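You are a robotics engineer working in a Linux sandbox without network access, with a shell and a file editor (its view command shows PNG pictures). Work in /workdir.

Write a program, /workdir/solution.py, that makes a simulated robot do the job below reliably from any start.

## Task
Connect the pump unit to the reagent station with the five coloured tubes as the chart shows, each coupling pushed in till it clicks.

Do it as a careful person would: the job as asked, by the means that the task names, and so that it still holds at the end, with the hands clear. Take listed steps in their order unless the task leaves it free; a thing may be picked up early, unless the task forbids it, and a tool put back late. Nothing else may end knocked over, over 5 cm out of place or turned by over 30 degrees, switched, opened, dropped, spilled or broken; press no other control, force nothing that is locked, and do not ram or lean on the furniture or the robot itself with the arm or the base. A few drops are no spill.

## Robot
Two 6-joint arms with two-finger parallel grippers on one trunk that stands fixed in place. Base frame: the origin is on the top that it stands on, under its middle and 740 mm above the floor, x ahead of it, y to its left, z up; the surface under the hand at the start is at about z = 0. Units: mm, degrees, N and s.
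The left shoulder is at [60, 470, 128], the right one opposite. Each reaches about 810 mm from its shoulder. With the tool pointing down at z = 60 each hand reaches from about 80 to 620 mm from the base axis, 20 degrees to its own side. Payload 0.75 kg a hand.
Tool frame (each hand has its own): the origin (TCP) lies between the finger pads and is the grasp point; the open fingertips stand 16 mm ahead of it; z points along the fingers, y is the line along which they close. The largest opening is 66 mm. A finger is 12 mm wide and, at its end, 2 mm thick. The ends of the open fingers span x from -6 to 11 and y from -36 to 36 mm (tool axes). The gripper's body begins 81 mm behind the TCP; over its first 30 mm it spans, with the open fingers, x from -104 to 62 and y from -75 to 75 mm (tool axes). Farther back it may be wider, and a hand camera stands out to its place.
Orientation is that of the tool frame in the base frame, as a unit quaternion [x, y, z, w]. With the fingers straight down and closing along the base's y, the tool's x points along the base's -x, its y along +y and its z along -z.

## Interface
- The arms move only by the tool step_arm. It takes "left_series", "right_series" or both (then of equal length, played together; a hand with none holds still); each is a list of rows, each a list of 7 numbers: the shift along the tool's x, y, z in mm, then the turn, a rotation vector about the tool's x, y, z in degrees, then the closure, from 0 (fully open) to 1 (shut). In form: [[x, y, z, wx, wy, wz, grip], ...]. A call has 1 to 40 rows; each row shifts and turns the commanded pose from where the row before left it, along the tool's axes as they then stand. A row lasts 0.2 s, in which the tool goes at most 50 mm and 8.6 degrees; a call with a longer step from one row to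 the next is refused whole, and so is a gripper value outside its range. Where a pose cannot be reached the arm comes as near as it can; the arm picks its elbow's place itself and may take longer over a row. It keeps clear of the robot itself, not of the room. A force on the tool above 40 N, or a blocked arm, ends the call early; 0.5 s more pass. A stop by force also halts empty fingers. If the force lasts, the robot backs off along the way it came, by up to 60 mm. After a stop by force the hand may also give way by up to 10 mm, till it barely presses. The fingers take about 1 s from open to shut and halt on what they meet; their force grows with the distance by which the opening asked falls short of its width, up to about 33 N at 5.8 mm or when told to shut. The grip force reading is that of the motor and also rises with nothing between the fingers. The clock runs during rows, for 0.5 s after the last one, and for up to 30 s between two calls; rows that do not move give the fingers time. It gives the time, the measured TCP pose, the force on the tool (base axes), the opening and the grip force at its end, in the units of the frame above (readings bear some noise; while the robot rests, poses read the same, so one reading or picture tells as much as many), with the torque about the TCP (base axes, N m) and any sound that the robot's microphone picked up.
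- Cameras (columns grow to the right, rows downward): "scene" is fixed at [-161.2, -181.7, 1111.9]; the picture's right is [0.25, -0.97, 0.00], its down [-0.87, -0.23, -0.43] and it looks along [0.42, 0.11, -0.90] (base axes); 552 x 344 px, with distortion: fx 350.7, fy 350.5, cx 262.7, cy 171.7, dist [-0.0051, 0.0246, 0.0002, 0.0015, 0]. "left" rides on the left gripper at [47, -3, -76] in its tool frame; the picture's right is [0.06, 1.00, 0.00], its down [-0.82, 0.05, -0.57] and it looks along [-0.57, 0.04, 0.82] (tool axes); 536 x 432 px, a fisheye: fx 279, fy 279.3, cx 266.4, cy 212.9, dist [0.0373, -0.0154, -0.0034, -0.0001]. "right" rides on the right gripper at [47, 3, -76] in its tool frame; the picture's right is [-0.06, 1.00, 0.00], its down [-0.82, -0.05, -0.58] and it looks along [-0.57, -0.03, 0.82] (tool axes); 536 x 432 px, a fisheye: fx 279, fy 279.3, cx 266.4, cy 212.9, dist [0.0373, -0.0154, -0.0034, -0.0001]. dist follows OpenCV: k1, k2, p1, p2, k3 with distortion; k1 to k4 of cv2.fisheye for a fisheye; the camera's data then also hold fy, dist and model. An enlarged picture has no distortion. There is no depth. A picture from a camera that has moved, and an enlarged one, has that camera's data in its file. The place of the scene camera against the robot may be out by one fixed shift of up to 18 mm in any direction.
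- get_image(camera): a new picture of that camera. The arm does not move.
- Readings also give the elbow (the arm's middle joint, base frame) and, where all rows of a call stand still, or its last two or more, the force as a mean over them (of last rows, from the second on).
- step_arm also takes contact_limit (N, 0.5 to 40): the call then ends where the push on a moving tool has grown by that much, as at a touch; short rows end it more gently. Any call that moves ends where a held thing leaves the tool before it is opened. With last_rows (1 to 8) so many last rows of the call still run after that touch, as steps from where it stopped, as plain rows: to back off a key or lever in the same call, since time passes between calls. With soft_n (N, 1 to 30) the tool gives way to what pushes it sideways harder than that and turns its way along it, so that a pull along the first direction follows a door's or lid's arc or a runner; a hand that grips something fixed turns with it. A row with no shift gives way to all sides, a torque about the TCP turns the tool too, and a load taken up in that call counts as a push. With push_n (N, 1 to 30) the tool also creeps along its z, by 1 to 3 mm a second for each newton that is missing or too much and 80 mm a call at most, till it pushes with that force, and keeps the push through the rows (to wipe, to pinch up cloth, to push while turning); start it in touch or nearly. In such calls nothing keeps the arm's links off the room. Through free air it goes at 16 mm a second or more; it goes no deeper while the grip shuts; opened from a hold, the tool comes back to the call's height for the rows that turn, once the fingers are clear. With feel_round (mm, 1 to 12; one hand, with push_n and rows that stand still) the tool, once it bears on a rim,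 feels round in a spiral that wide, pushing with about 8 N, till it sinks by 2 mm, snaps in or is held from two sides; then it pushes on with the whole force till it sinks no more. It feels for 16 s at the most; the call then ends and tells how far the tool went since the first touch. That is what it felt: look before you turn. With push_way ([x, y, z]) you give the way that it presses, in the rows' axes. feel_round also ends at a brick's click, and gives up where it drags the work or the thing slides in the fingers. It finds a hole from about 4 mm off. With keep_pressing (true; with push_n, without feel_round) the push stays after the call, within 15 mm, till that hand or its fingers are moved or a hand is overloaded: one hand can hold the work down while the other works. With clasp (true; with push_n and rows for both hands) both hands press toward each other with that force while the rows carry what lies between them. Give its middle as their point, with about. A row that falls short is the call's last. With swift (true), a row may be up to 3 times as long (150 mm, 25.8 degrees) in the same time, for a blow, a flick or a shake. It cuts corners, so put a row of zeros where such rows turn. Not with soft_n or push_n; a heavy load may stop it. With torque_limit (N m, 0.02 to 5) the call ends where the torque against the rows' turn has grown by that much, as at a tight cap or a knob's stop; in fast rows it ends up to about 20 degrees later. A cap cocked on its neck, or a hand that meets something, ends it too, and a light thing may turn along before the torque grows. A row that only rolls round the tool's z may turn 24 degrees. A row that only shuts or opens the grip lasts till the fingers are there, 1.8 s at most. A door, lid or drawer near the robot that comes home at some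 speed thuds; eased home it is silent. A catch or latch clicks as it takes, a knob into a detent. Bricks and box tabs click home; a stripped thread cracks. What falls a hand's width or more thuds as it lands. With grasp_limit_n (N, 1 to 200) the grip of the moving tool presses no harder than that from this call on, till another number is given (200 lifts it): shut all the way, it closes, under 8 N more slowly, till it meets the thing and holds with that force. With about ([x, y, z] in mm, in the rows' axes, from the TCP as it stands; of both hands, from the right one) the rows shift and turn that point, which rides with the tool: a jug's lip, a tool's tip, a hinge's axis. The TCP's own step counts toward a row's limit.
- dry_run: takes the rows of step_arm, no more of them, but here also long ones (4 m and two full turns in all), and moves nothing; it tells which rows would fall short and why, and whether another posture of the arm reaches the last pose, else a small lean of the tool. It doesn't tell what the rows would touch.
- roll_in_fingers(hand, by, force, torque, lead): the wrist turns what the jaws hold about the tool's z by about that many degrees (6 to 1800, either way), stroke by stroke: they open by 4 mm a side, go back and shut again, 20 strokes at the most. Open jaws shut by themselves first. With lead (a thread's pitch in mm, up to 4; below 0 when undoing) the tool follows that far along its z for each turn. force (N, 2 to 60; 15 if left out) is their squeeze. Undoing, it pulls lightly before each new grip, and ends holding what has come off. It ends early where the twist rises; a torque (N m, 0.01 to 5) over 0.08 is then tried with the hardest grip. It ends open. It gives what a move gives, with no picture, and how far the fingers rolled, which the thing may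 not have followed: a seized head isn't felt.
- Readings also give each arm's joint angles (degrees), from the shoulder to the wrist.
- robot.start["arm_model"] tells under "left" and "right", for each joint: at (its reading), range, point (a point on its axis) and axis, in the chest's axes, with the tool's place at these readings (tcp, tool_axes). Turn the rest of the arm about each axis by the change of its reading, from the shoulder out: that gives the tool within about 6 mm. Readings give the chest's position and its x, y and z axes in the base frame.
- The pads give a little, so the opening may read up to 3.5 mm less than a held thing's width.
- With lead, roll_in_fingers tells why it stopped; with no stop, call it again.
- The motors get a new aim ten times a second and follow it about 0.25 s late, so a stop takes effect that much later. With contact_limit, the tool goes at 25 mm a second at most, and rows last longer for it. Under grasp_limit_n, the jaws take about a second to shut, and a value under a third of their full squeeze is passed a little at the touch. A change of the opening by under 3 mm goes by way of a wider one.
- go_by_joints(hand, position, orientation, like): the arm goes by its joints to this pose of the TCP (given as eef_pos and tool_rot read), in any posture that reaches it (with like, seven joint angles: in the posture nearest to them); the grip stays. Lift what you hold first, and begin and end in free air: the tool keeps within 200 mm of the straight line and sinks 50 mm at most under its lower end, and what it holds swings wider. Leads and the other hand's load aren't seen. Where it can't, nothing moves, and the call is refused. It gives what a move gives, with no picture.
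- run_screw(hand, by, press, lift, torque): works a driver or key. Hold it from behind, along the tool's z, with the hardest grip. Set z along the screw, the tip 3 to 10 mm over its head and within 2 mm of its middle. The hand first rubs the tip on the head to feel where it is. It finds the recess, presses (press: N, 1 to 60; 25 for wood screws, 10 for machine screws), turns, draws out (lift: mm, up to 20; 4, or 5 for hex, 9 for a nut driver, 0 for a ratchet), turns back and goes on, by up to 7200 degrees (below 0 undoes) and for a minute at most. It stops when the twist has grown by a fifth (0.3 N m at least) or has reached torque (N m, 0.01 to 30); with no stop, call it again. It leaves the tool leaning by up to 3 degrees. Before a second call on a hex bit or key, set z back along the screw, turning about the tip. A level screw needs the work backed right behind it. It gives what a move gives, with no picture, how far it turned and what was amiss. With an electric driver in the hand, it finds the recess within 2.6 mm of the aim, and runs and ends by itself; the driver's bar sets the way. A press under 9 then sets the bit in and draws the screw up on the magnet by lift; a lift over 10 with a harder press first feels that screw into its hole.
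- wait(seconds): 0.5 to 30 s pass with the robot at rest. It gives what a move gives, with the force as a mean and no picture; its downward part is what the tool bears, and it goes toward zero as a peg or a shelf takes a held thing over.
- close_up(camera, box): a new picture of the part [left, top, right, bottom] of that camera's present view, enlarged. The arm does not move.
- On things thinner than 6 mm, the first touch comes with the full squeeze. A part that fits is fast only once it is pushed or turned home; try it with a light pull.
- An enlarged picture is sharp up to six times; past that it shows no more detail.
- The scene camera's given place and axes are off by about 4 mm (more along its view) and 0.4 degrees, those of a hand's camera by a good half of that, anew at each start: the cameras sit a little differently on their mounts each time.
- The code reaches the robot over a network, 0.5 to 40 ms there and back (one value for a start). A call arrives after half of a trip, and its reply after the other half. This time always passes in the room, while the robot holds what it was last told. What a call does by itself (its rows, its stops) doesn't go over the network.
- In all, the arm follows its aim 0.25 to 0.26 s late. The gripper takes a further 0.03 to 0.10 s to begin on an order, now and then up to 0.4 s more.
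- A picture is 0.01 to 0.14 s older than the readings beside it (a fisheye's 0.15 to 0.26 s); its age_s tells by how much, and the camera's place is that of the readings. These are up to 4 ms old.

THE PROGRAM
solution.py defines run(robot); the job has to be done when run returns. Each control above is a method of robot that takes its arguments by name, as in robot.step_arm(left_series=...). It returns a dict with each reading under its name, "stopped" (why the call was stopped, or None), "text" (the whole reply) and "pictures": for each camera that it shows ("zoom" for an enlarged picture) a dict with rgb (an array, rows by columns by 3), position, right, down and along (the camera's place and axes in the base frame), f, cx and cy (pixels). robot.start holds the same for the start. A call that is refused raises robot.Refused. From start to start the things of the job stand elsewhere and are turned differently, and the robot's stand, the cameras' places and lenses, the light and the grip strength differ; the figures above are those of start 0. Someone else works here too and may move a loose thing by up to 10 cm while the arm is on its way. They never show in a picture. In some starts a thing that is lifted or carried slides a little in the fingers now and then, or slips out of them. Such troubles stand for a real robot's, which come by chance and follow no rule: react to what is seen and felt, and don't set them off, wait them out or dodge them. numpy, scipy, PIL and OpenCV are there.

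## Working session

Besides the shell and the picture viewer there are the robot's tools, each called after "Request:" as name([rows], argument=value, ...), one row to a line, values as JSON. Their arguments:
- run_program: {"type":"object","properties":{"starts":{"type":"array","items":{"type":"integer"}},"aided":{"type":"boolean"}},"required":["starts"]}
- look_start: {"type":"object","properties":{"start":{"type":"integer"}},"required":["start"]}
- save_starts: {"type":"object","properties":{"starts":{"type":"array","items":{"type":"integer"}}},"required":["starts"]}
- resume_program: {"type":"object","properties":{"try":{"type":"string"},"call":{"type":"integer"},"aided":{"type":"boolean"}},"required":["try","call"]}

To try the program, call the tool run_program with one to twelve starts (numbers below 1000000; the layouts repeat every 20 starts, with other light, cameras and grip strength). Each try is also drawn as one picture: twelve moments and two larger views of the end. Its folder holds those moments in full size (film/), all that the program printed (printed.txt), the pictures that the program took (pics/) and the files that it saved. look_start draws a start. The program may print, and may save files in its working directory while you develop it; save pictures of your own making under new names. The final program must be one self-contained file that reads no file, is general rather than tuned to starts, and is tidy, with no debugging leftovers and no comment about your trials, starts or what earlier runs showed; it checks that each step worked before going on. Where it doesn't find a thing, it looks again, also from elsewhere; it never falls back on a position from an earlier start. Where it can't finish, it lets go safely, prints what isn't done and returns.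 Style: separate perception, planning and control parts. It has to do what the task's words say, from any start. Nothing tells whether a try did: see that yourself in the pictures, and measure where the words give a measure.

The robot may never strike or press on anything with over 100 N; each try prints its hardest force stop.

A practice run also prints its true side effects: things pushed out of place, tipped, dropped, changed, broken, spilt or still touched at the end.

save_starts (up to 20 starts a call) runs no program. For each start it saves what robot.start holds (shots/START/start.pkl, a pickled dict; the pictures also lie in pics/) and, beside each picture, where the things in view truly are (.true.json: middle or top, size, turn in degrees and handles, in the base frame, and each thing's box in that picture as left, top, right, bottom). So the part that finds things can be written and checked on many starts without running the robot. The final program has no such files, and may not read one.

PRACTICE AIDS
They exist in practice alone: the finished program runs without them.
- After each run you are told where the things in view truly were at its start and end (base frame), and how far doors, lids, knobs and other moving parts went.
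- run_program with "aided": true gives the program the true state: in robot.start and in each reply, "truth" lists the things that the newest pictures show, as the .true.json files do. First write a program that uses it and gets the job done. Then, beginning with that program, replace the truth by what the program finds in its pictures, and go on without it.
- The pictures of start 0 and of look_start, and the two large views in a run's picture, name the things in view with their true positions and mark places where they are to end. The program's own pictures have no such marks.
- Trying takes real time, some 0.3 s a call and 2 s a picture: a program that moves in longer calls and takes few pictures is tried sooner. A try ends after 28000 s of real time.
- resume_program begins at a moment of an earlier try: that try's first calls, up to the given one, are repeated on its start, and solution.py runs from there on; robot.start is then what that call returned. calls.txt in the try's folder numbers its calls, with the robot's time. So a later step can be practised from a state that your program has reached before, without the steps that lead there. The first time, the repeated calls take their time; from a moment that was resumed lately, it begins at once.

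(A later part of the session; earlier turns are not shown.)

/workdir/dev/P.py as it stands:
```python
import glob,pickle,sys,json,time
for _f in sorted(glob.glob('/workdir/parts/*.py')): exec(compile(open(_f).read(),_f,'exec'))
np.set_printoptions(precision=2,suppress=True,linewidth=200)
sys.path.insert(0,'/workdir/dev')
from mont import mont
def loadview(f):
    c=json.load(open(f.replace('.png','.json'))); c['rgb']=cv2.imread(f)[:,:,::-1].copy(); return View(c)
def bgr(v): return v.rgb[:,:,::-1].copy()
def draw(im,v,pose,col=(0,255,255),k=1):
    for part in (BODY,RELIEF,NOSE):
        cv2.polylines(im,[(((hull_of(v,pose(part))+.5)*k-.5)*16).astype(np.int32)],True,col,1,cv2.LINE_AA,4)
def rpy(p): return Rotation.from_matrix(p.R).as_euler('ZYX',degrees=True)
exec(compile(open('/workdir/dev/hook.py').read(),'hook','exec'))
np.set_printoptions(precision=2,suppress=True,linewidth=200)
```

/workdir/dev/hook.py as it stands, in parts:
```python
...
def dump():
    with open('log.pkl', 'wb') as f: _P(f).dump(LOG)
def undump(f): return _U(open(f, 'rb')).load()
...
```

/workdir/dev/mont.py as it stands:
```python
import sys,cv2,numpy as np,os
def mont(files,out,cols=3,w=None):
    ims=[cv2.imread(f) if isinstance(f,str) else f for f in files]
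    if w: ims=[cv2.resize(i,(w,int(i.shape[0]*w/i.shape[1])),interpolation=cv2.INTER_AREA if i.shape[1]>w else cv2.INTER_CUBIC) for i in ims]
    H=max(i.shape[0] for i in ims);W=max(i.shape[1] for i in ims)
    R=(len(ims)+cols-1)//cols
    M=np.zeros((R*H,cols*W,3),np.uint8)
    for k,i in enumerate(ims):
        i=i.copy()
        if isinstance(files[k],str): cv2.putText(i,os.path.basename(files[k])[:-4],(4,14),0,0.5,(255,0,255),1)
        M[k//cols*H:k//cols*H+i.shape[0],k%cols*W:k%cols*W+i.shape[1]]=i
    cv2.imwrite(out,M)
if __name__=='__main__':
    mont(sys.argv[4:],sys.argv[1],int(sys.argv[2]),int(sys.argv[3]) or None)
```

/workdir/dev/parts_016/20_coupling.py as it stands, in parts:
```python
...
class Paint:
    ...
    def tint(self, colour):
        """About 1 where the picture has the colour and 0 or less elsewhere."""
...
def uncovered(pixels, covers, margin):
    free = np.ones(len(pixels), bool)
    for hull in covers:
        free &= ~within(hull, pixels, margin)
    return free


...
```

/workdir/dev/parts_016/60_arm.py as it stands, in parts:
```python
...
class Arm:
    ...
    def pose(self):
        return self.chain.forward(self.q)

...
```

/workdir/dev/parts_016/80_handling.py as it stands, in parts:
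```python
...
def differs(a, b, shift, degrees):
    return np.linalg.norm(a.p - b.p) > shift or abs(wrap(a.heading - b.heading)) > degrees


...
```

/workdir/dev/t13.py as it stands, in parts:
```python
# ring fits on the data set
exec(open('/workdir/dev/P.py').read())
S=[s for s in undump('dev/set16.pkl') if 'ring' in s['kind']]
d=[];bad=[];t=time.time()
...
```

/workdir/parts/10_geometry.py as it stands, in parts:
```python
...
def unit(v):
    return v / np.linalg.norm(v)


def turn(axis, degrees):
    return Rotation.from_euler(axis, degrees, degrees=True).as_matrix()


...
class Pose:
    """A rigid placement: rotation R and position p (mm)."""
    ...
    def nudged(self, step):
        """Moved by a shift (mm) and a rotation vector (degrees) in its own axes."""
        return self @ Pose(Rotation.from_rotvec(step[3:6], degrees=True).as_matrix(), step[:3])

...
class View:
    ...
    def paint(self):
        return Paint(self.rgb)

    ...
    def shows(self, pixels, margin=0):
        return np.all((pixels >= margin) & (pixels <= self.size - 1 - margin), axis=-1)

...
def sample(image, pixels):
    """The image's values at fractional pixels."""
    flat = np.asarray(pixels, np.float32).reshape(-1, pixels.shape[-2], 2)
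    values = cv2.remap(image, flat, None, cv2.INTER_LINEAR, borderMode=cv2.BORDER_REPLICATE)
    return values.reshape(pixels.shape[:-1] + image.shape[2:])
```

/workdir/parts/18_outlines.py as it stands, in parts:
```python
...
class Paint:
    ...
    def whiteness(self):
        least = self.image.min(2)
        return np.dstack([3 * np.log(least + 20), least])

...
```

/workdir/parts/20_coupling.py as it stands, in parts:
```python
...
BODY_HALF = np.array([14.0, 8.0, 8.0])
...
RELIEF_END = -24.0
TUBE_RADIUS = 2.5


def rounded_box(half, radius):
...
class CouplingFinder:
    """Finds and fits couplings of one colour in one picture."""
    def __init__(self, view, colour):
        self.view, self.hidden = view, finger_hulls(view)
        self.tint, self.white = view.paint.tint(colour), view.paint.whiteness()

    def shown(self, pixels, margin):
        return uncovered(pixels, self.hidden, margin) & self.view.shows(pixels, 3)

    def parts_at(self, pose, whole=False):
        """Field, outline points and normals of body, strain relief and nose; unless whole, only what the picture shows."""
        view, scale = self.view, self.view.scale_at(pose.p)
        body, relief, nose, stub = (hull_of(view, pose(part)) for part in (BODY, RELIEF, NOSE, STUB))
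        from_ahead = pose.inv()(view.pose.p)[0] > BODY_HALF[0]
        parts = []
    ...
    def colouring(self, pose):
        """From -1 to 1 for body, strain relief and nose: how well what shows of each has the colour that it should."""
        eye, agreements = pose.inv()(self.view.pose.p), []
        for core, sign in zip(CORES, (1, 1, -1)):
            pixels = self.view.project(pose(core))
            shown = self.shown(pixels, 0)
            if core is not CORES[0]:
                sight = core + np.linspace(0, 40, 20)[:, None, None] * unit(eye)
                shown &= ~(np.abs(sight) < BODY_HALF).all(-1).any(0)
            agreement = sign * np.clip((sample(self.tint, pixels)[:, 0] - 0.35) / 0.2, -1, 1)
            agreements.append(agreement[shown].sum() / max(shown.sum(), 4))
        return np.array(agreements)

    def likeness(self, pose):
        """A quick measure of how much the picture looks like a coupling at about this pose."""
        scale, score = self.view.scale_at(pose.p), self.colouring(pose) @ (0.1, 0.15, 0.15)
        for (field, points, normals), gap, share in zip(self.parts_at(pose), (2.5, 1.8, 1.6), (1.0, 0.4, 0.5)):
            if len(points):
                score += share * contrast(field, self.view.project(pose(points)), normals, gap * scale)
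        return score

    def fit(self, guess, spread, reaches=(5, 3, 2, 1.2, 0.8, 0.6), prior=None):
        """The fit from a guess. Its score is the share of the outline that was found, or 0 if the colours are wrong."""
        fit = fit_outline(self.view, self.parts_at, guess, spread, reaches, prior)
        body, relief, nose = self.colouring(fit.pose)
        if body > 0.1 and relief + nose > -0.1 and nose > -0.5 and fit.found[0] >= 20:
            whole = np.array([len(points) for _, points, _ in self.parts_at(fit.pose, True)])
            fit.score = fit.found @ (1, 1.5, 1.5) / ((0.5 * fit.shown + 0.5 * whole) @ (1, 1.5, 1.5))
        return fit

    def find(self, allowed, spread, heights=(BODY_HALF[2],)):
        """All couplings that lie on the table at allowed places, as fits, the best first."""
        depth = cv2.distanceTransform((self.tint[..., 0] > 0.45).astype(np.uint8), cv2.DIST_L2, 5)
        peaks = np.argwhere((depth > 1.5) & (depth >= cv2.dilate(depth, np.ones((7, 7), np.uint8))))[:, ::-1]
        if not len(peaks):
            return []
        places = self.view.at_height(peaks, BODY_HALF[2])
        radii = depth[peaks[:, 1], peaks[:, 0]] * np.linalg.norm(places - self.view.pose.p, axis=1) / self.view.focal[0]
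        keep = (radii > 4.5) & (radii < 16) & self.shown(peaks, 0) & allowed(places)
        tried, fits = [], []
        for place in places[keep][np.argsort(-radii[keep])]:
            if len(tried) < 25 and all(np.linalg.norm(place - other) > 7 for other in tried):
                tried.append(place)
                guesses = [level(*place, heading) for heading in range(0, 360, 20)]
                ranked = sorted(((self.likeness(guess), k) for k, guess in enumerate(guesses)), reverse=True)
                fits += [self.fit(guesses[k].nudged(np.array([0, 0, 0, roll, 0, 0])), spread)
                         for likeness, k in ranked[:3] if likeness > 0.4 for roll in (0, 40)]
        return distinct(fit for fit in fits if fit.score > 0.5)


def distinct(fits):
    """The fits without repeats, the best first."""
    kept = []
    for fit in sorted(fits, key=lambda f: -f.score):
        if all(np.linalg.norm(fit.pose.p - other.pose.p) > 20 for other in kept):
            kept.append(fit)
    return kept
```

```bash
cd /workdir; python3 - <<'E'
p='/workdir/parts/20_coupling.py'; s=open(p).read()
s=s.replace('''def distinct(fits):''','''    def near(self, guess, allowed):
        """The pose of the loose coupling that shows best round a guessed pose, or None."""
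        fit = self.fit(guess, LOOSE_SPREAD)
        fits = [fit] if fit.score > 0.8 else [fit, *self.find(allowed, LOOSE_SPREAD)]
        best = max(fits, key=lambda f: f.score - 0.002 * np.linalg.norm(f.pose.p - guess.p))
        return best.pose if best.score > 0.45 else None

    def in_fingers(self, guess):
        """The pose of a held coupling, which may have slid, tipped or rolled from the guess; or None."""
        best = None
        for x, z, roll, slope in itertools.product((0, -6, 6), (0, -4, 4), (0, 45), (0, -20, 20)):
            start = guess.nudged(np.array([x, 0, z, roll, 0, 0.0])).nudged(np.array([0, 0, 0, 0, 0, 0.0]))
            start = guess @ Pose(turn("y", slope) @ turn("x", roll), (x, 0, z))
            fit = self.fit(start, (5, 1.5, 4, 6, 10, 2), (3, 2, 1.2, 0.8, 0.6))
            if fit.score > (best.score + 0.03 if best else 0.3):
                best = fit
                if fit.support[0] > 0.88:
                    break
        return best and best.pose


def distinct(fits):''').replace("0.5)\n\n\n    def near","0.5)\n\n    def near").replace("            start = guess.nudged(np.array([x, 0, z, roll, 0, 0.0])).nudged(np.array([0, 0, 0, 0, 0, 0.0]))\n","")
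s=s.replace("TUBE_RADIUS = 2.5\n","TUBE_RADIUS = 2.5\nLOOSE_SPREAD = (15, 15, 6, 15, 6, 25)\n").replace(", heights=(BODY_HALF[2],)","")
open(p,'w').write(s)
E
cat > dev/t14.py <<'E'
# table fits on the data set
exec(open('/workdir/dev/P.py').read())
np.set_printoptions(precision=1,suppress=True,linewidth=220)
S=[s for s in undump('dev/set16.pkl') if 'fit' in s['kind'] and s['args'][2][0]==12]
ims=[];t=time.time();sc=[]
for s in S:
    col,(g,),_=s['args']; v=s['view']
    F=CouplingFinder(v,col); p=F.near(g,lambda P: np.ones(len(P),bool)); v.__dict__.pop('paint',0)
    score=F.fit(p,LOOSE_SPREAD,(0.6,)).score if p else 0; sc.append(score)
    if p is None or s['pose'] is None or differs(p,s['pose'],4,6) or score<0.6:
        im=bgr(v)
        if p: draw(im,v,p)
        im=im[::-1,::-1].copy(); cv2.putText(im,f"{s['name']} {col[:3]} {score:.2f}",(5,40),0,1.3,(255,0,255),3); ims.append(im)
print(len(S),len(ims),(time.time()-t)/len(S),np.percentile(sc,[5,10,25,50,75])*100)
pickle.dump(ims,open('v/ims.pkl','wb'))
mont(ims[:42],'v/a.png',7,200); 
if ims[42:]: mont(ims[42:84],'v/b.png',7,200)
E
python3 dev/t14.py
```

```text
471 96 0.16554991809172742 [ 25.8  76.3  94.3  98.9 100. ]
```

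View /workdir/v/a.png

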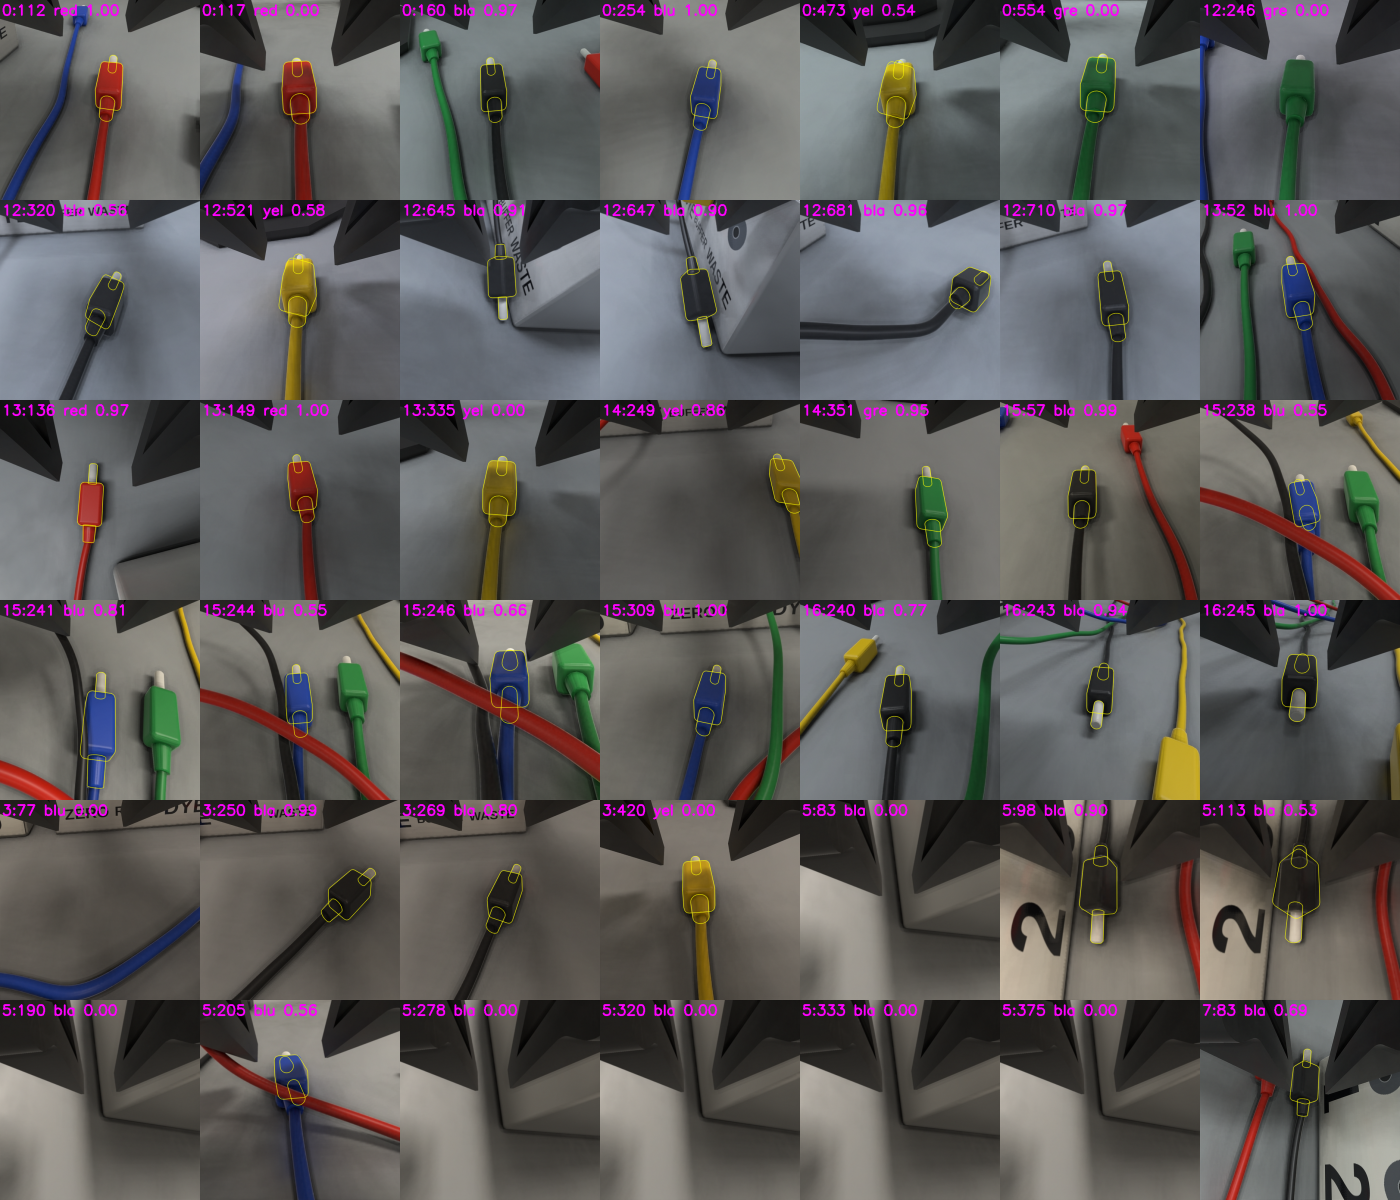

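```bash
cd /workdir; python3 - <<'E'
def sub(p,a,b,c=1):
    p='/workdir/parts/'+p; s=open(p).read(); assert a in s,(p,a); open(p,'w').write(s.replace(a,b))
p='20_coupling.py'
sub(p,'''view.paint.whiteness()

    def shown(self, pixels, margin):
        return uncovered(pixels, self.hidden, margin) & self.view.shows(pixels, 3)
''','''view.paint.whiteness()
        other_tubes = (view.paint.chroma > 0.4) & (self.tint[..., 0] < 0.15)
        self.from_others = cv2.distanceTransform((~other_tubes).astype(np.uint8), cv2.DIST_L2, 3)

    def shown(self, pixels, margin):
        """Which pixels are in the picture and this far from the fingers and from tubes of other colours."""
        if not len(pixels):
            return np.zeros(0, bool)
        return uncovered(pixels, self.hidden, margin) & self.view.shows(pixels, 3) & (sample(self.from_others, pixels) > margin)
''')
sub(p,"(np.abs(sight) < BODY_HALF).all(-1)","(np.abs(sight) < BODY_HALF + 1.2).all(-1)")
sub(p,"if body > 0.1 and relief + nose > -0.1 and nose > -0.5 and fit.found[0] >= 20:","if body > 0.1 and min(relief, nose) > -0.5 and relief + nose > -0.1 and fit.found[0] >= 20:")
sub(p,"((0.5 * fit.shown + 0.5 * whole) @","((0.7 * fit.shown + 0.3 * whole) @")
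E
sed -i 's/if p is None or s\[.pose.\] is None or differs(p,s\[.pose.\],4,6) or score<0.6:/if score<0.75 and not (p is None and s["name"].startswith("5:") and col=="black"):/' dev/t14.py; python3 dev/t14.py
```

```text
471 13 0.1465901007318193 [ 77.3  84.8  95.3  98.9 100. ]
```

View /workdir/v/a.png

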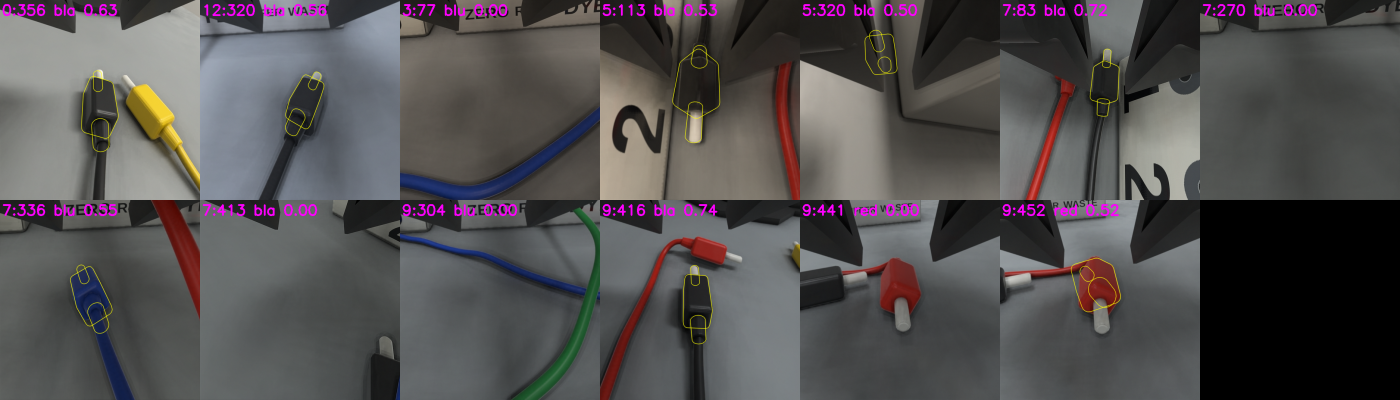

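```bash
cd /workdir; cat > dev/t15.py <<'E'
exec(open('/workdir/dev/P.py').read())
np.set_printoptions(precision=2,suppress=True,linewidth=220)
S={s['name']:s for s in undump('dev/set16.pkl') if 'fit' in s['kind'] and s['args'][2][0]==12}
for n in ('0:356','12:320','7:336','9:441','9:452'):
    s=S[n]; col,(g,),_=s['args']; v=s['view']; F=CouplingFinder(v,col)
    p=F.near(g,lambda P: np.ones(len(P),bool)) or g
    R=[]
    for h in range(0,360,15):
      for roll in (0,40):
        for dz in (0,6):
          st=Pose(turn('z',h)@turn('x',roll),p.p+unit(v.pose.p-p.p)*dz)
          f=F.fit(st,LOOSE_SPREAD); f2=F.fit(f.pose,LOOSE_SPREAD); R.append((f.score,f2.score,h,roll,dz,F.likeness(st),f2))
    R.sort(key=lambda r:-r[1]); print(n,'guess',g.p.round(),rpy(g).round(),'got',p.p.round(),rpy(p).round())
    for r in R[:4]: print('   ',np.array(r[:6]),r[6].pose.p.round(),rpy(r[6].pose).round(),r[6].support,F.colouring(r[6].pose))
E
python3 dev/t15.py
```

```text
0:356 guess [ 129. -233.    8.] [-111.    0.    1.] got [ 134. -226.   14.] [-113.    6.    3.]
    [  0.41   0.69 270.     0.     6.     0.51] [ 134. -226.   14.] [-113.    6.    3.] [0.92 0.23 0.  ] [0.85 1.   0.25]
    [  0.55   0.66 270.    40.     0.     0.41] [ 134. -226.   14.] [-113.    7.    4.] [0.9 0.1 0. ] [0.89 1.   0.25]
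    [  0.     0.65 270.    40.     6.     0.42] [ 150. -204.   41.] [-120.   33.    1.] [0.68 0.   0.  ] [0.67 0.34 0.  ]
    [  0.6    0.64 240.     0.     0.     1.47] [ 134. -226.   14.] [-113.    5.    3.] [0.89 0.13 0.  ] [0.83 1.   0.25]
12:320 guess [ 255. -300.    8.] [-0.  0.  0.] got [ 264. -305.    1.] [-25.   7.  14.]
    [  0.81   0.81 330.     0.     0.     1.26] [ 255. -305.    6.] [-24.   4.   0.] [0.73 0.96 1.  ] [0.97 1.   1.  ]
    [  0.81   0.81 330.     0.     6.     1.15] [ 255. -305.    6.] [-24.   4.   0.] [0.73 0.96 1.  ] [0.97 1.   1.  ]
    [  0.81   0.81 345.     0.     0.     0.84] [ 255. -305.    6.] [-24.   4.   0.] [0.73 0.96 1.  ] [0.97 1.   1.  ]
    [  0.82   0.81 345.     0.     6.     0.89] [ 255. -305.    6.] [-24.   4.   0.] [0.73 0.96 1.  ] [0.97 1.   1.  ]
7:336 guess [ 265. -106.    8.] [-1.  0.  0.] got [ 265. -103.   14.] [ 11.   9. -21.]
    [1.   1.   0.   0.   0.   0.68] [ 266. -102.   16.] [  7.  22. -20.] [1. 1. 0.] [1. 1. 0.]
    [ 1.    1.    0.   40.    0.    0.62] [ 266. -102.   16.] [ 6. 22. 69.] [1. 1. 0.] [1. 1. 0.]
    [ 1.    1.    0.   40.    6.    0.49] [ 266. -102.   16.] [ 6. 22. 69.] [1. 1. 0.] [1. 1. 0.]
    [ 0.43  1.   45.    0.    6.    0.43] [ 266. -102.   16.] [  7.  22. -20.] [1. 1. 0.] [1. 1. 0.]
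9:441 guess [ 128. -271.   11.] [-12.  -5.  27.] got [ 128. -271.   11.] [-12.  -5.  27.]
    [  0.62   0.95 180.     0.     0.     0.58] [ 128. -271.   10.] [168.   6. -28.] [0.92 0.   1.  ] [0.92 0.   1.  ]
    [  0.94   0.95 165.     0.     0.     0.97] [ 128. -271.   10.] [168.   6. -28.] [0.92 0.   1.  ] [0.92 0.   1.  ]
    [  0.94   0.95 165.     0.     6.     1.07] [ 128. -271.   10.] [168.   6. -28.] [0.92 0.   1.  ] [0.92 0.   1.  ]
    [  0.95   0.95 165.    40.     0.     0.98] [ 128. -271.   10.] [168.   6.  62.] [0.92 0.   1.  ] [0.83 0.   1.  ]
9:452 guess [ 124. -291.   11.] [-12.  -3.  27.] got [ 112. -285.   20.] [-4. 17. -9.]
    [  0.95   0.94 165.     0.     0.     0.46] [ 124. -291.   11.] [167.   6. -30.] [0.91 1.   1.  ] [0.92 0.   1.  ]
    [  0.65   0.94 165.     0.     6.     0.5 ] [ 124. -291.   11.] [167.   6. -30.] [0.91 1.   1.  ] [0.92 0.   1.  ]
    [  0.94   0.94 165.    40.     0.     0.69] [ 124. -291.   11.] [167.   6.  60.] [0.91 1.   1.  ] [0.83 0.   1.  ]
    [  0.94   0.94 165.    40.     6.     0.68] [ 124. -291.   11.] [167.   6.  60.] [0.91 1.   1.  ] [0.83 0.   1.  ]
```

```bash
cd /workdir && ls -la parts dev && wc -l parts/* && cat dev/build.sh
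```

```text
dev:
total 766660
drwxr-xr-x  3 agent agent      4096 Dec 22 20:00 .
drwxr-xr-x 10 agent agent      4096 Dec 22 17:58 ..
-rw-r--r--  1 agent agent       794 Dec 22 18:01 P.py
-rw-r--r--  1 agent agent      1175 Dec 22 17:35 an1.py
-rw-r--r--  1 agent agent      1753 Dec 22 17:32 base.py
-rwxr-xr-x  1 agent agent       285 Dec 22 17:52 build.sh
-rw-r--r--  1 agent agent  91292924 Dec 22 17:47 cal.pkl
-rw-r--r--  1 agent agent      1644 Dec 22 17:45 cal.py
-rw-r--r--  1 agent agent      2059 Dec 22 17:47 cal2.py
-rw-r--r--  1 agent agent      2507 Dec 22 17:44 dims.py
-rw-r--r--  1 agent agent      2520 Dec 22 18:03 e1.py
-rw-r--r--  1 agent agent       881 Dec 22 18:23 e2.py
-rw-r--r--  1 agent agent       809 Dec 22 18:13 e3.py
-rw-r--r--  1 agent agent   2085570 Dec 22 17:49 fing.pkl
-rw-r--r--  1 agent agent      2870 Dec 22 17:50 fing.py
-rw-r--r--  1 agent agent       673 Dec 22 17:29 geo.py
-rw-r--r--  1 agent agent      3252 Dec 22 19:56 hook.py
-rw-r--r--  1 agent agent       268 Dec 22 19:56 hook_old_tail.txt
-rw-r--r--  1 agent agent      1042 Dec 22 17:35 kin0.py
-rw-r--r--  1 agent agent      1006 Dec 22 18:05 last.py
-rw-r--r--  1 agent agent       557 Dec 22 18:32 main.py
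-rw-r--r--  1 agent agent       574 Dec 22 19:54 mkset.py
-rw-r--r--  1 agent agent       769 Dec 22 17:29 mont.py
drwxr-xr-x  2 agent agent      4096 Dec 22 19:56 parts_016
-rw-r--r--  1 agent agent      1121 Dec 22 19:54 pick.py
-rw-r--r--  1 agent agent       528 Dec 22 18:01 replay.py
-rw-r--r--  1 agent agent       538 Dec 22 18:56 run.py
-rw-r--r--  1 agent agent 691472613 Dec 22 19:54 set16.pkl
-rw-r--r--  1 agent agent       621 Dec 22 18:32 sim.py
-rw-r--r--  1 agent agent      5024 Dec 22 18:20 state.py
-rwxr-xr-x  1 agent agent       294 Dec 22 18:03 state.sh
-rw-r--r--  1 agent agent      1351 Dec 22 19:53 story.py
-rw-r--r--  1 agent agent       339 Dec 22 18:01 t1.py
-rw-r--r--  1 agent agent       968 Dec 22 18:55 t10.py
-rw-r--r--  1 agent agent       975 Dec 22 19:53 t11.py
-rw-r--r--  1 agent agent       775 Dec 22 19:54 t12.py
-rw-r--r--  1 agent agent       590 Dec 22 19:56 t13.py
-rw-r--r--  1 agent agent       929 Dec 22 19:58 t14.py
-rw-r--r--  1 agent agent       894 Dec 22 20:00 t15.py
-rw-r--r--  1 agent agent       669 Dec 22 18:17 t2.py
-rw-r--r--  1 agent agent       748 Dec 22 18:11 t3.py
-rw-r--r--  1 agent agent       963 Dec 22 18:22 t4.py
-rw-r--r--  1 agent agent       903 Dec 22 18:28 t5.py
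-rw-r--r--  1 agent agent      1798 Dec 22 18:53 t6.py
-rw-r--r--  1 agent agent       456 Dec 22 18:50 t7.py
-rw-r--r--  1 agent agent       899 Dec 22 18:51 t8.py
-rw-r--r--  1 agent agent       322 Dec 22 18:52 t9.py
-rw-r--r--  1 agent agent      1735 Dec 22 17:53 t_cal.py
-rw-r--r--  1 agent agent      1001 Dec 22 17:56 t_fing.py
-rw-r--r--  1 agent agent       484 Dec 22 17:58 t_route.py

parts:
total 112
drwxr-xr-x  2 agent agent 4096 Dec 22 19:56 .
drwxr-xr-x 10 agent agent 4096 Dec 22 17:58 ..
-rw-r--r--  1 agent agent  267 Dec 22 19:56 00_head.py
-rw-r--r--  1 agent agent 4932 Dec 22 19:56 10_geometry.py
-rw-r--r--  1 agent agent 2460 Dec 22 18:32 15_kinematics.py
-rw-r--r--  1 agent agent 6771 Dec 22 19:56 18_outlines.py
-rw-r--r--  1 agent agent 7419 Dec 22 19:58 20_coupling.py
-rw-r--r--  1 agent agent 1331 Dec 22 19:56 25_fingers.py
-rw-r--r--  1 agent agent 3609 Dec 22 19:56 30_ports.py
-rw-r--r--  1 agent agent 3677 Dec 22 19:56 35_chart.py
-rw-r--r--  1 agent agent 5663 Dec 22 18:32 40_calibration.py
-rw-r--r--  1 agent agent 3576 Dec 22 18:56 50_room.py
-rw-r--r--  1 agent agent 3583 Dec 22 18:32 52_routes.py
-rw-r--r--  1 agent agent 5451 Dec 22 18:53 54_grasps.py
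-rw-r--r--  1 agent agent 6904 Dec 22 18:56 60_arm.py
-rw-r--r--  1 agent agent 4382 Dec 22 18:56 70_survey.py
-rw-r--r--  1 agent agent 9179 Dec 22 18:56 80_handling.py
-rw-r--r--  1 agent agent 5907 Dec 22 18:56 90_job.py
   10 parts/00_head.py
  124 parts/10_geometry.py
   52 parts/15_kinematics.py
  131 parts/18_outlines.py
  134 parts/20_coupling.py
   31 parts/25_fingers.py
   71 parts/30_ports.py
   63 parts/35_chart.py
  129 parts/40_calibration.py
   77 parts/50_room.py
   83 parts/52_routes.py
  110 parts/54_grasps.py
  139 parts/60_arm.py
  112 parts/70_survey.py
  217 parts/80_handling.py
  137 parts/90_job.py
 1620 total
#!/bin/bash
# usage: build.sh [extra files]  -> solution.py
cd /workdir
python3 - "$@" <<'PY'
import glob,sys
fs=sorted(glob.glob('parts/*.py'))+sys.argv[1:]
open('solution.py','w').write('\n\n\n'.join(open(f).read().strip('\n') for f in fs)+'\n')
PY
python3 -m py_compile solution.py
```

```bash
cd /workdir && cat parts/00_head* parts/10_geometry* parts/15_kin* parts/18_out*
```

```text
"""Connect the pump unit to the reagent station with five coloured tubes, as the chart shows."""

import contextlib
import functools
import itertools

import cv2
import numpy as np
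from scipy.optimize import least_squares
from scipy.spatial.transform import Rotation
# ---------------------------------------------------------------- geometry

UP = np.array([0.0, 0.0, 1.0])


def unit(v):
    return v / np.linalg.norm(v)


def turn(axis, degrees):
    return Rotation.from_euler(axis, degrees, degrees=True).as_matrix()


def wrap(degrees):
    return (degrees + 180.0) % 360.0 - 180.0


class Pose:
    """A rigid placement: rotation R and position p (mm)."""

    def __init__(self, R=None, p=(0, 0, 0)):
        self.R = np.eye(3) if R is None else np.asarray(R, float)
        self.p = np.asarray(p, float)

    def __matmul__(self, other):
        return Pose(self.R @ other.R, self.R @ other.p + self.p)

    def __call__(self, points):
        return np.asarray(points, float) @ self.R.T + self.p

    def inv(self):
        return Pose(self.R.T, -self.R.T @ self.p)

    def shifted(self, by):
        """Moved along the outer frame's axes."""
        return Pose(self.R, self.p + by)

    def nudged(self, step):
        """Moved by a shift (mm) and a rotation vector (degrees) in its own axes."""
        return self @ Pose(Rotation.from_rotvec(step[3:6], degrees=True).as_matrix(), step[:3])

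    def step_to(self, other):
        """The step with which nudged() gives the other pose."""
        rel = self.inv() @ other
        return np.r_[rel.p, Rotation.from_matrix(rel.R).as_rotvec(degrees=True)]

    @property
    def heading(self):
        return float(np.degrees(np.arctan2(self.R[1, 0], self.R[0, 0])))


def level(x, y, z, heading):
    return Pose(turn("z", heading), (x, y, z))


class View:
    """A picture with its camera. The camera's pose has x right, y down and z along the view."""

    def __init__(self, picture):
        self.rgb = picture["rgb"]
        axes = np.column_stack([picture["right"], picture["down"], picture["along"]])
        self.pose = Pose(Rotation.from_matrix(axes).as_matrix(), picture["position"])
        self.focal = np.array([picture["f"], picture.get("fy", picture["f"])], float)
        self.centre = np.array([picture["cx"], picture["cy"]], float)
        self.fisheye = picture.get("model") == "fisheye"
        self.dist = np.asarray(picture.get("dist", np.zeros(5)), float)
        self.size = np.array(self.rgb.shape[1::-1])
        self.tool = None

    def paint(self):
        return Paint(self.rgb)

    def project(self, points, pose=None):
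        """Pixels of points in the base frame; the camera stands at pose, if that is given."""
        pose = pose or self.pose
        local = (np.asarray(points, float) - pose.p) @ pose.R
        k = self.dist
        if self.fisheye:
            off = np.maximum(np.linalg.norm(local[..., :2], axis=-1, keepdims=True), 1e-9)
            a = np.arctan2(off, local[..., 2:])
            xy = local[..., :2] / off * a * (1 + k[0] * a**2 + k[1] * a**4 + k[2] * a**6 + k[3] * a**8)
        else:
            xy = local[..., :2] / np.maximum(local[..., 2:], 1e-3)
            if k.any():
                x, y = xy[..., 0], xy[..., 1]
                rr = x * x + y * y
                gain = 1 + k[0] * rr + k[1] * rr**2 + k[4] * rr**3
                xy = np.stack([x * gain + 2 * k[2] * x * y + k[3] * (rr + 2 * x * x),
                               y * gain + 2 * k[3] * x * y + k[2] * (rr + 2 * y * y)], -1)
        return xy * self.focal + self.centre

    def rays(self, pixels):
        """Unit rays through the pixels, in the camera's own axes."""
        xy = ((np.asarray(pixels, float) - self.centre) / self.focal).reshape(-1, 1, 2)
        if len(xy) and self.dist.any():
            undistort = cv2.fisheye.undistortPoints if self.fisheye else cv2.undistortPoints
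            xy = undistort(xy, np.eye(3), self.dist)
        rays = np.c_[xy.reshape(-1, 2), np.ones(len(xy))]
        return rays / np.linalg.norm(rays, axis=1, keepdims=True)

    def at_height(self, pixels, z):
        rays = self.rays(pixels) @ self.pose.R.T
        return self.pose.p + rays * ((z - self.pose.p[2]) / np.minimum(rays[:, 2:], -1e-6))

    def shows(self, pixels, margin=0):
        return np.all((pixels >= margin) & (pixels <= self.size - 1 - margin), axis=-1)

    def box_round(self, pixels, margin):
        """Left, top, right and bottom of the part of the picture that holds these pixels."""
        first = np.clip(pixels.min(0) - margin, 0, self.size - 41)
        last = np.clip(pixels.max(0) + margin, first + 40, self.size - 1)
        return [int(v) for v in (*first, *last)]

    def scale_at(self, point):
        """Pixels per millimetre at the point's distance."""
        return self.focal[0] / np.linalg.norm(point - self.pose.p)


def sample(image, pixels):
    """The image's values at fractional pixels."""
    flat = np.asarray(pixels, np.float32).reshape(-1, pixels.shape[-2], 2)
    values = cv2.remap(image, flat, None, cv2.INTER_LINEAR, borderMode=cv2.BORDER_REPLICATE)
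    return values.reshape(pixels.shape[:-1] + image.shape[2:])
class Chain:
    """One arm's kinematics, from the robot's own model of it."""

    JOINTS = [0, 1, 3, 4, 5, 6]

    def __init__(self, model, chest):
        self.at = np.array(model["at"])[self.JOINTS]
        self.limits = np.array(model["range"])[self.JOINTS]
        self.points = np.array(model["point"])[self.JOINTS] + chest
        self.axes = np.array([unit(np.array(model["axis"][k])) for k in self.JOINTS])
        self.skew = np.array([np.cross(np.eye(3), a) for a in self.axes])
        self.tool = Pose(Rotation.from_matrix(np.array(model["tool_axes"]).T).as_matrix(), model["tcp"] + chest)

    def links(self, q):
        """The tool's pose, and each joint's point and axis."""
        R, p, points, axes = np.eye(3), np.zeros(3), [], []
        for point, axis, K, a in zip(self.points, self.axes, self.skew, np.radians(q - self.at)):
            points.append(R @ point + p)
            axes.append(R @ axis)
            R = R @ (np.eye(3) + np.sin(a) * K + (1 - np.cos(a)) * K @ K)
            p = points[-1] - R @ point
        return Pose(R, p) @ self.tool, np.array(points), np.array(axes)

    def forward(self, q):
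        return self.links(q)[0]

    def slopes(self, q, point):
        """How a point that rides on the tool moves with each joint (mm a radian, a row for each joint)."""
        _, points, axes = self.links(q)
        return np.cross(axes, point - points)

    def allows(self, q, margin):
        return bool(np.all((q > self.limits[:, 0] + margin) & (q < self.limits[:, 1] - margin)))

    def inverse(self, pose, near):
        """The joint angles for a pose that follow on from the near ones, or None if it is out of reach."""
        q = np.array(near, float)
        for _ in range(40):
            now, points, axes = self.links(q)
            error = np.r_[pose.p - now.p, 200 * cv2.Rodrigues(pose.R @ now.R.T)[0].ravel()]
            if np.abs(error).max() < 0.01:
                return q
            slopes = np.c_[np.cross(axes, now.p - points), 200 * axes].T
            step = np.degrees(np.linalg.solve(slopes.T @ slopes + np.eye(6), slopes.T @ error))
            q += step * min(1.0, 20 / np.abs(step).max())
        return None


def hand_pose(position, heading, pitch, roll=0.0):
    """The tool pointing down, leaned toward the heading by pitch and then about the heading by roll."""
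    return Pose(turn("z", heading) @ turn("x", roll) @ turn("y", -pitch) @ np.diag([-1.0, 1.0, -1.0]), position)

# ---------------------------------------------------------------- perception: colours and outlines

COLOURS = ("green", "yellow", "blue", "black", "red")


class Paint:
    """A picture's colours, freed of the cast of its light.

    A field has two layers: one that tells a thing from its surroundings in light and shade alike, and one in
    proportion to the brightness, in which a blurred edge keeps its true place."""

    def __init__(self, rgb):
        image = cv2.GaussianBlur(rgb.astype(np.float32), (0, 0), 0.7)
        few = image[::4, ::4].reshape(-1, 3)
        top = few.max(1)
        grey = few[(top > 70) & (top < 250) & (top - few.min(1) < 0.3 * top)]
        cast = np.median(grey / grey.mean(1, keepdims=True), axis=0) if len(grey) > 50 else np.float32(1)
        self.image = image / cast
        self.value = self.image.max(2)
        self.chroma = (self.value - self.image.min(2)) / (self.value + 20)

    def darkness(self):
        return np.dstack([-1.5 * np.log(self.value + 5), -self.value])

    def whiteness(self):
        least = self.image.min(2)
        return np.dstack([3 * np.log(least + 20), least])

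    def tint(self, colour):
        """The field that is about 1 where the picture has the colour, and 0 or less elsewhere."""
        r, g, b = np.moveaxis(self.image, 2, 0)
        if colour == "black":
            ground = cv2.morphologyEx(cv2.blur(self.value, (9, 9)), cv2.MORPH_CLOSE, np.ones((151, 151), np.uint8))
            dark = np.log(0.9 * np.minimum(cv2.blur(ground, (61, 61)), 1.2 * np.percentile(self.value, 70)) / (self.value + 5))
            return np.dstack([dark / 0.7 - 3 * np.maximum(self.chroma - 0.2, 0), -self.value]).astype(np.float32)
        lead, full = {"red": (r - np.maximum(1.25 * g, b), 0.5), "green": (g - np.maximum(r, b), 0.3),
                      "blue": (b - np.maximum(r, g), 0.4), "yellow": (np.minimum(r, 2 * g - 0.8 * r) - b, 0.5)}[colour]
        return np.dstack([np.clip(lead / (self.value + 20) / full, 0, 1.2), np.maximum(lead, 0)])


def hull_of(view, points):
    return cv2.convexHull(view.project(points).astype(np.float32))


def uncovered(pixels, hulls, margin):
    """Which pixels lie outside all the convex outlines, even when these are widened by the margin."""
    free = np.ones(len(pixels), bool)
    for hull in hulls:
        corners = hull.reshape(-1, 2)
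        edges = np.roll(corners, -1, 0) - corners
        normals = np.c_[edges[:, 1], -edges[:, 0]] / np.maximum(np.linalg.norm(edges, axis=1, keepdims=True), 1e-9)
        free &= (pixels @ normals.T - (corners * normals).sum(1)).max(1) >= margin
    return free


def outline(view, pose, part, step):
    """Evenly spaced points of a convex part's outline (in its own frame) and their outward normals in the picture."""
    pixels = view.project(pose(part))
    ring = cv2.convexHull(pixels.astype(np.float32), returnPoints=False).ravel()
    ring = np.r_[ring, ring[0]]
    edges = np.diff(pixels[ring], axis=0)
    lengths = np.maximum(np.linalg.norm(edges, axis=1), 1e-9)
    run = np.r_[0, np.cumsum(lengths)]
    at = np.arange(step / 2, run[-1], step)
    k = np.minimum(np.searchsorted(run, at) - 1, len(edges) - 1)
    share = ((at - run[k]) / lengths[k])[:, None]
    points = part[ring[k]] * (1 - share) + part[ring[k + 1]] * share
    return points, np.c_[edges[k, 1], -edges[k, 0]] / lengths[k, None]


def find_edges(field, pixels, normals, reach):
    """Where the field falls most steeply along each normal: the offset, and the height of that fall."""
    step = max(0.5, reach / 30)
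    s = np.arange(-reach - 6 * step, reach + 6.5 * step, step)
    profile = sample(field, pixels[:, None] + s[None, :, None] * normals[:, None])
    fall, sharp = np.moveaxis(profile[:, :-6] + profile[:, 1:-5] - profile[:, 5:-1] - profile[:, 6:], 2, 0)
    s, rows = s[3:-3], np.arange(len(pixels))
    rough = np.argmax(fall * np.exp(-0.5 * (s / reach) ** 2), axis=1)
    k = np.argmax(np.where(np.abs(s - s[rough, None]) < 2.6, sharp, -np.inf)[:, 1:-1], axis=1) + 1
    before, peak, after = sharp[rows, k - 1], sharp[rows, k], sharp[rows, k + 1]
    fine = np.clip(0.5 * (before - after) / np.minimum(before - 2 * peak + after, -1e-6), -1, 1)
    return s[k] + fine * step, fall[rows, rough] / 2


def contrast(field, pixels, normals, gap):
    """How much the field falls, on the whole, from a gap inside an outline to a gap outside it."""
    inner, outer = (sample(field, pixels + side * gap * normals)[..., 0] for side in (-1, 1))
    return np.clip(inner - outer, -0.5, 0.8).mean(-1)


class Fit:
    """A fitted pose, and for each part how many points of its outline show and how many of these lie on an edge."""

    def __init__(self, pose, shown, found):
        self.pose, self.shown, self.found = pose, np.array(shown), np.array(found)
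        self.support = self.found / np.maximum(self.shown, 1)
        self.score = 0.0


def fit_outline(view, parts_at, start, spread, reaches, prior=None):
    """Pull a model's outline onto the picture's edges, looking as far for them as each of the reaches (mm) in turn.

    parts_at(pose) lists (field, points, normals) for each part; the field falls outward across its outline.
    spread tells how far the pose may lie from the prior (mm and degrees, in its own axes)."""
    pose, prior = start, prior or start
    stiff = 1 / np.asarray(spread, float) ** 2
    for reach in reaches:
        parts = parts_at(pose)
        shown = [len(points) for _, points, _ in parts]
        if sum(shown) < 12:
            return Fit(pose, shown, [0] * len(parts))
        scale = view.scale_at(pose.p)
        found = [find_edges(field, view.project(pose(points)), normals, max(reach * scale, 2.0))
                 for field, points, normals in parts if len(points)]
        offset, height = (np.concatenate(column) for column in zip(*found))
        points, normals = (np.vstack([part[k] for part in parts]) for k in (1, 2))
        target = view.project(pose(points)) + offset[:, None] * normals
        clear = height > 0.12
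        noise = max(0.12 * reach * scale, 0.7)

        def misses(at):
            return ((view.project(at(points)) - target) * normals).sum(1)

        for _ in range(4):
            miss = misses(pose)
            slopes = np.column_stack([(misses(pose.nudged(d)) - miss) / 0.05 for d in 0.05 * np.eye(6)])
            weight = clear / (noise**2 + miss**2)
            pose = pose.nudged(np.linalg.solve(slopes.T @ (slopes * weight[:, None]) + np.diag(stiff),
                                               stiff * pose.step_to(prior) - slopes.T @ (weight * miss)))
    good = clear & (np.abs(misses(pose)) < max(0.4 * scale, 1.2))
    return Fit(pose, shown, [part.sum() for part in np.split(good, np.cumsum(shown)[:-1])])
```

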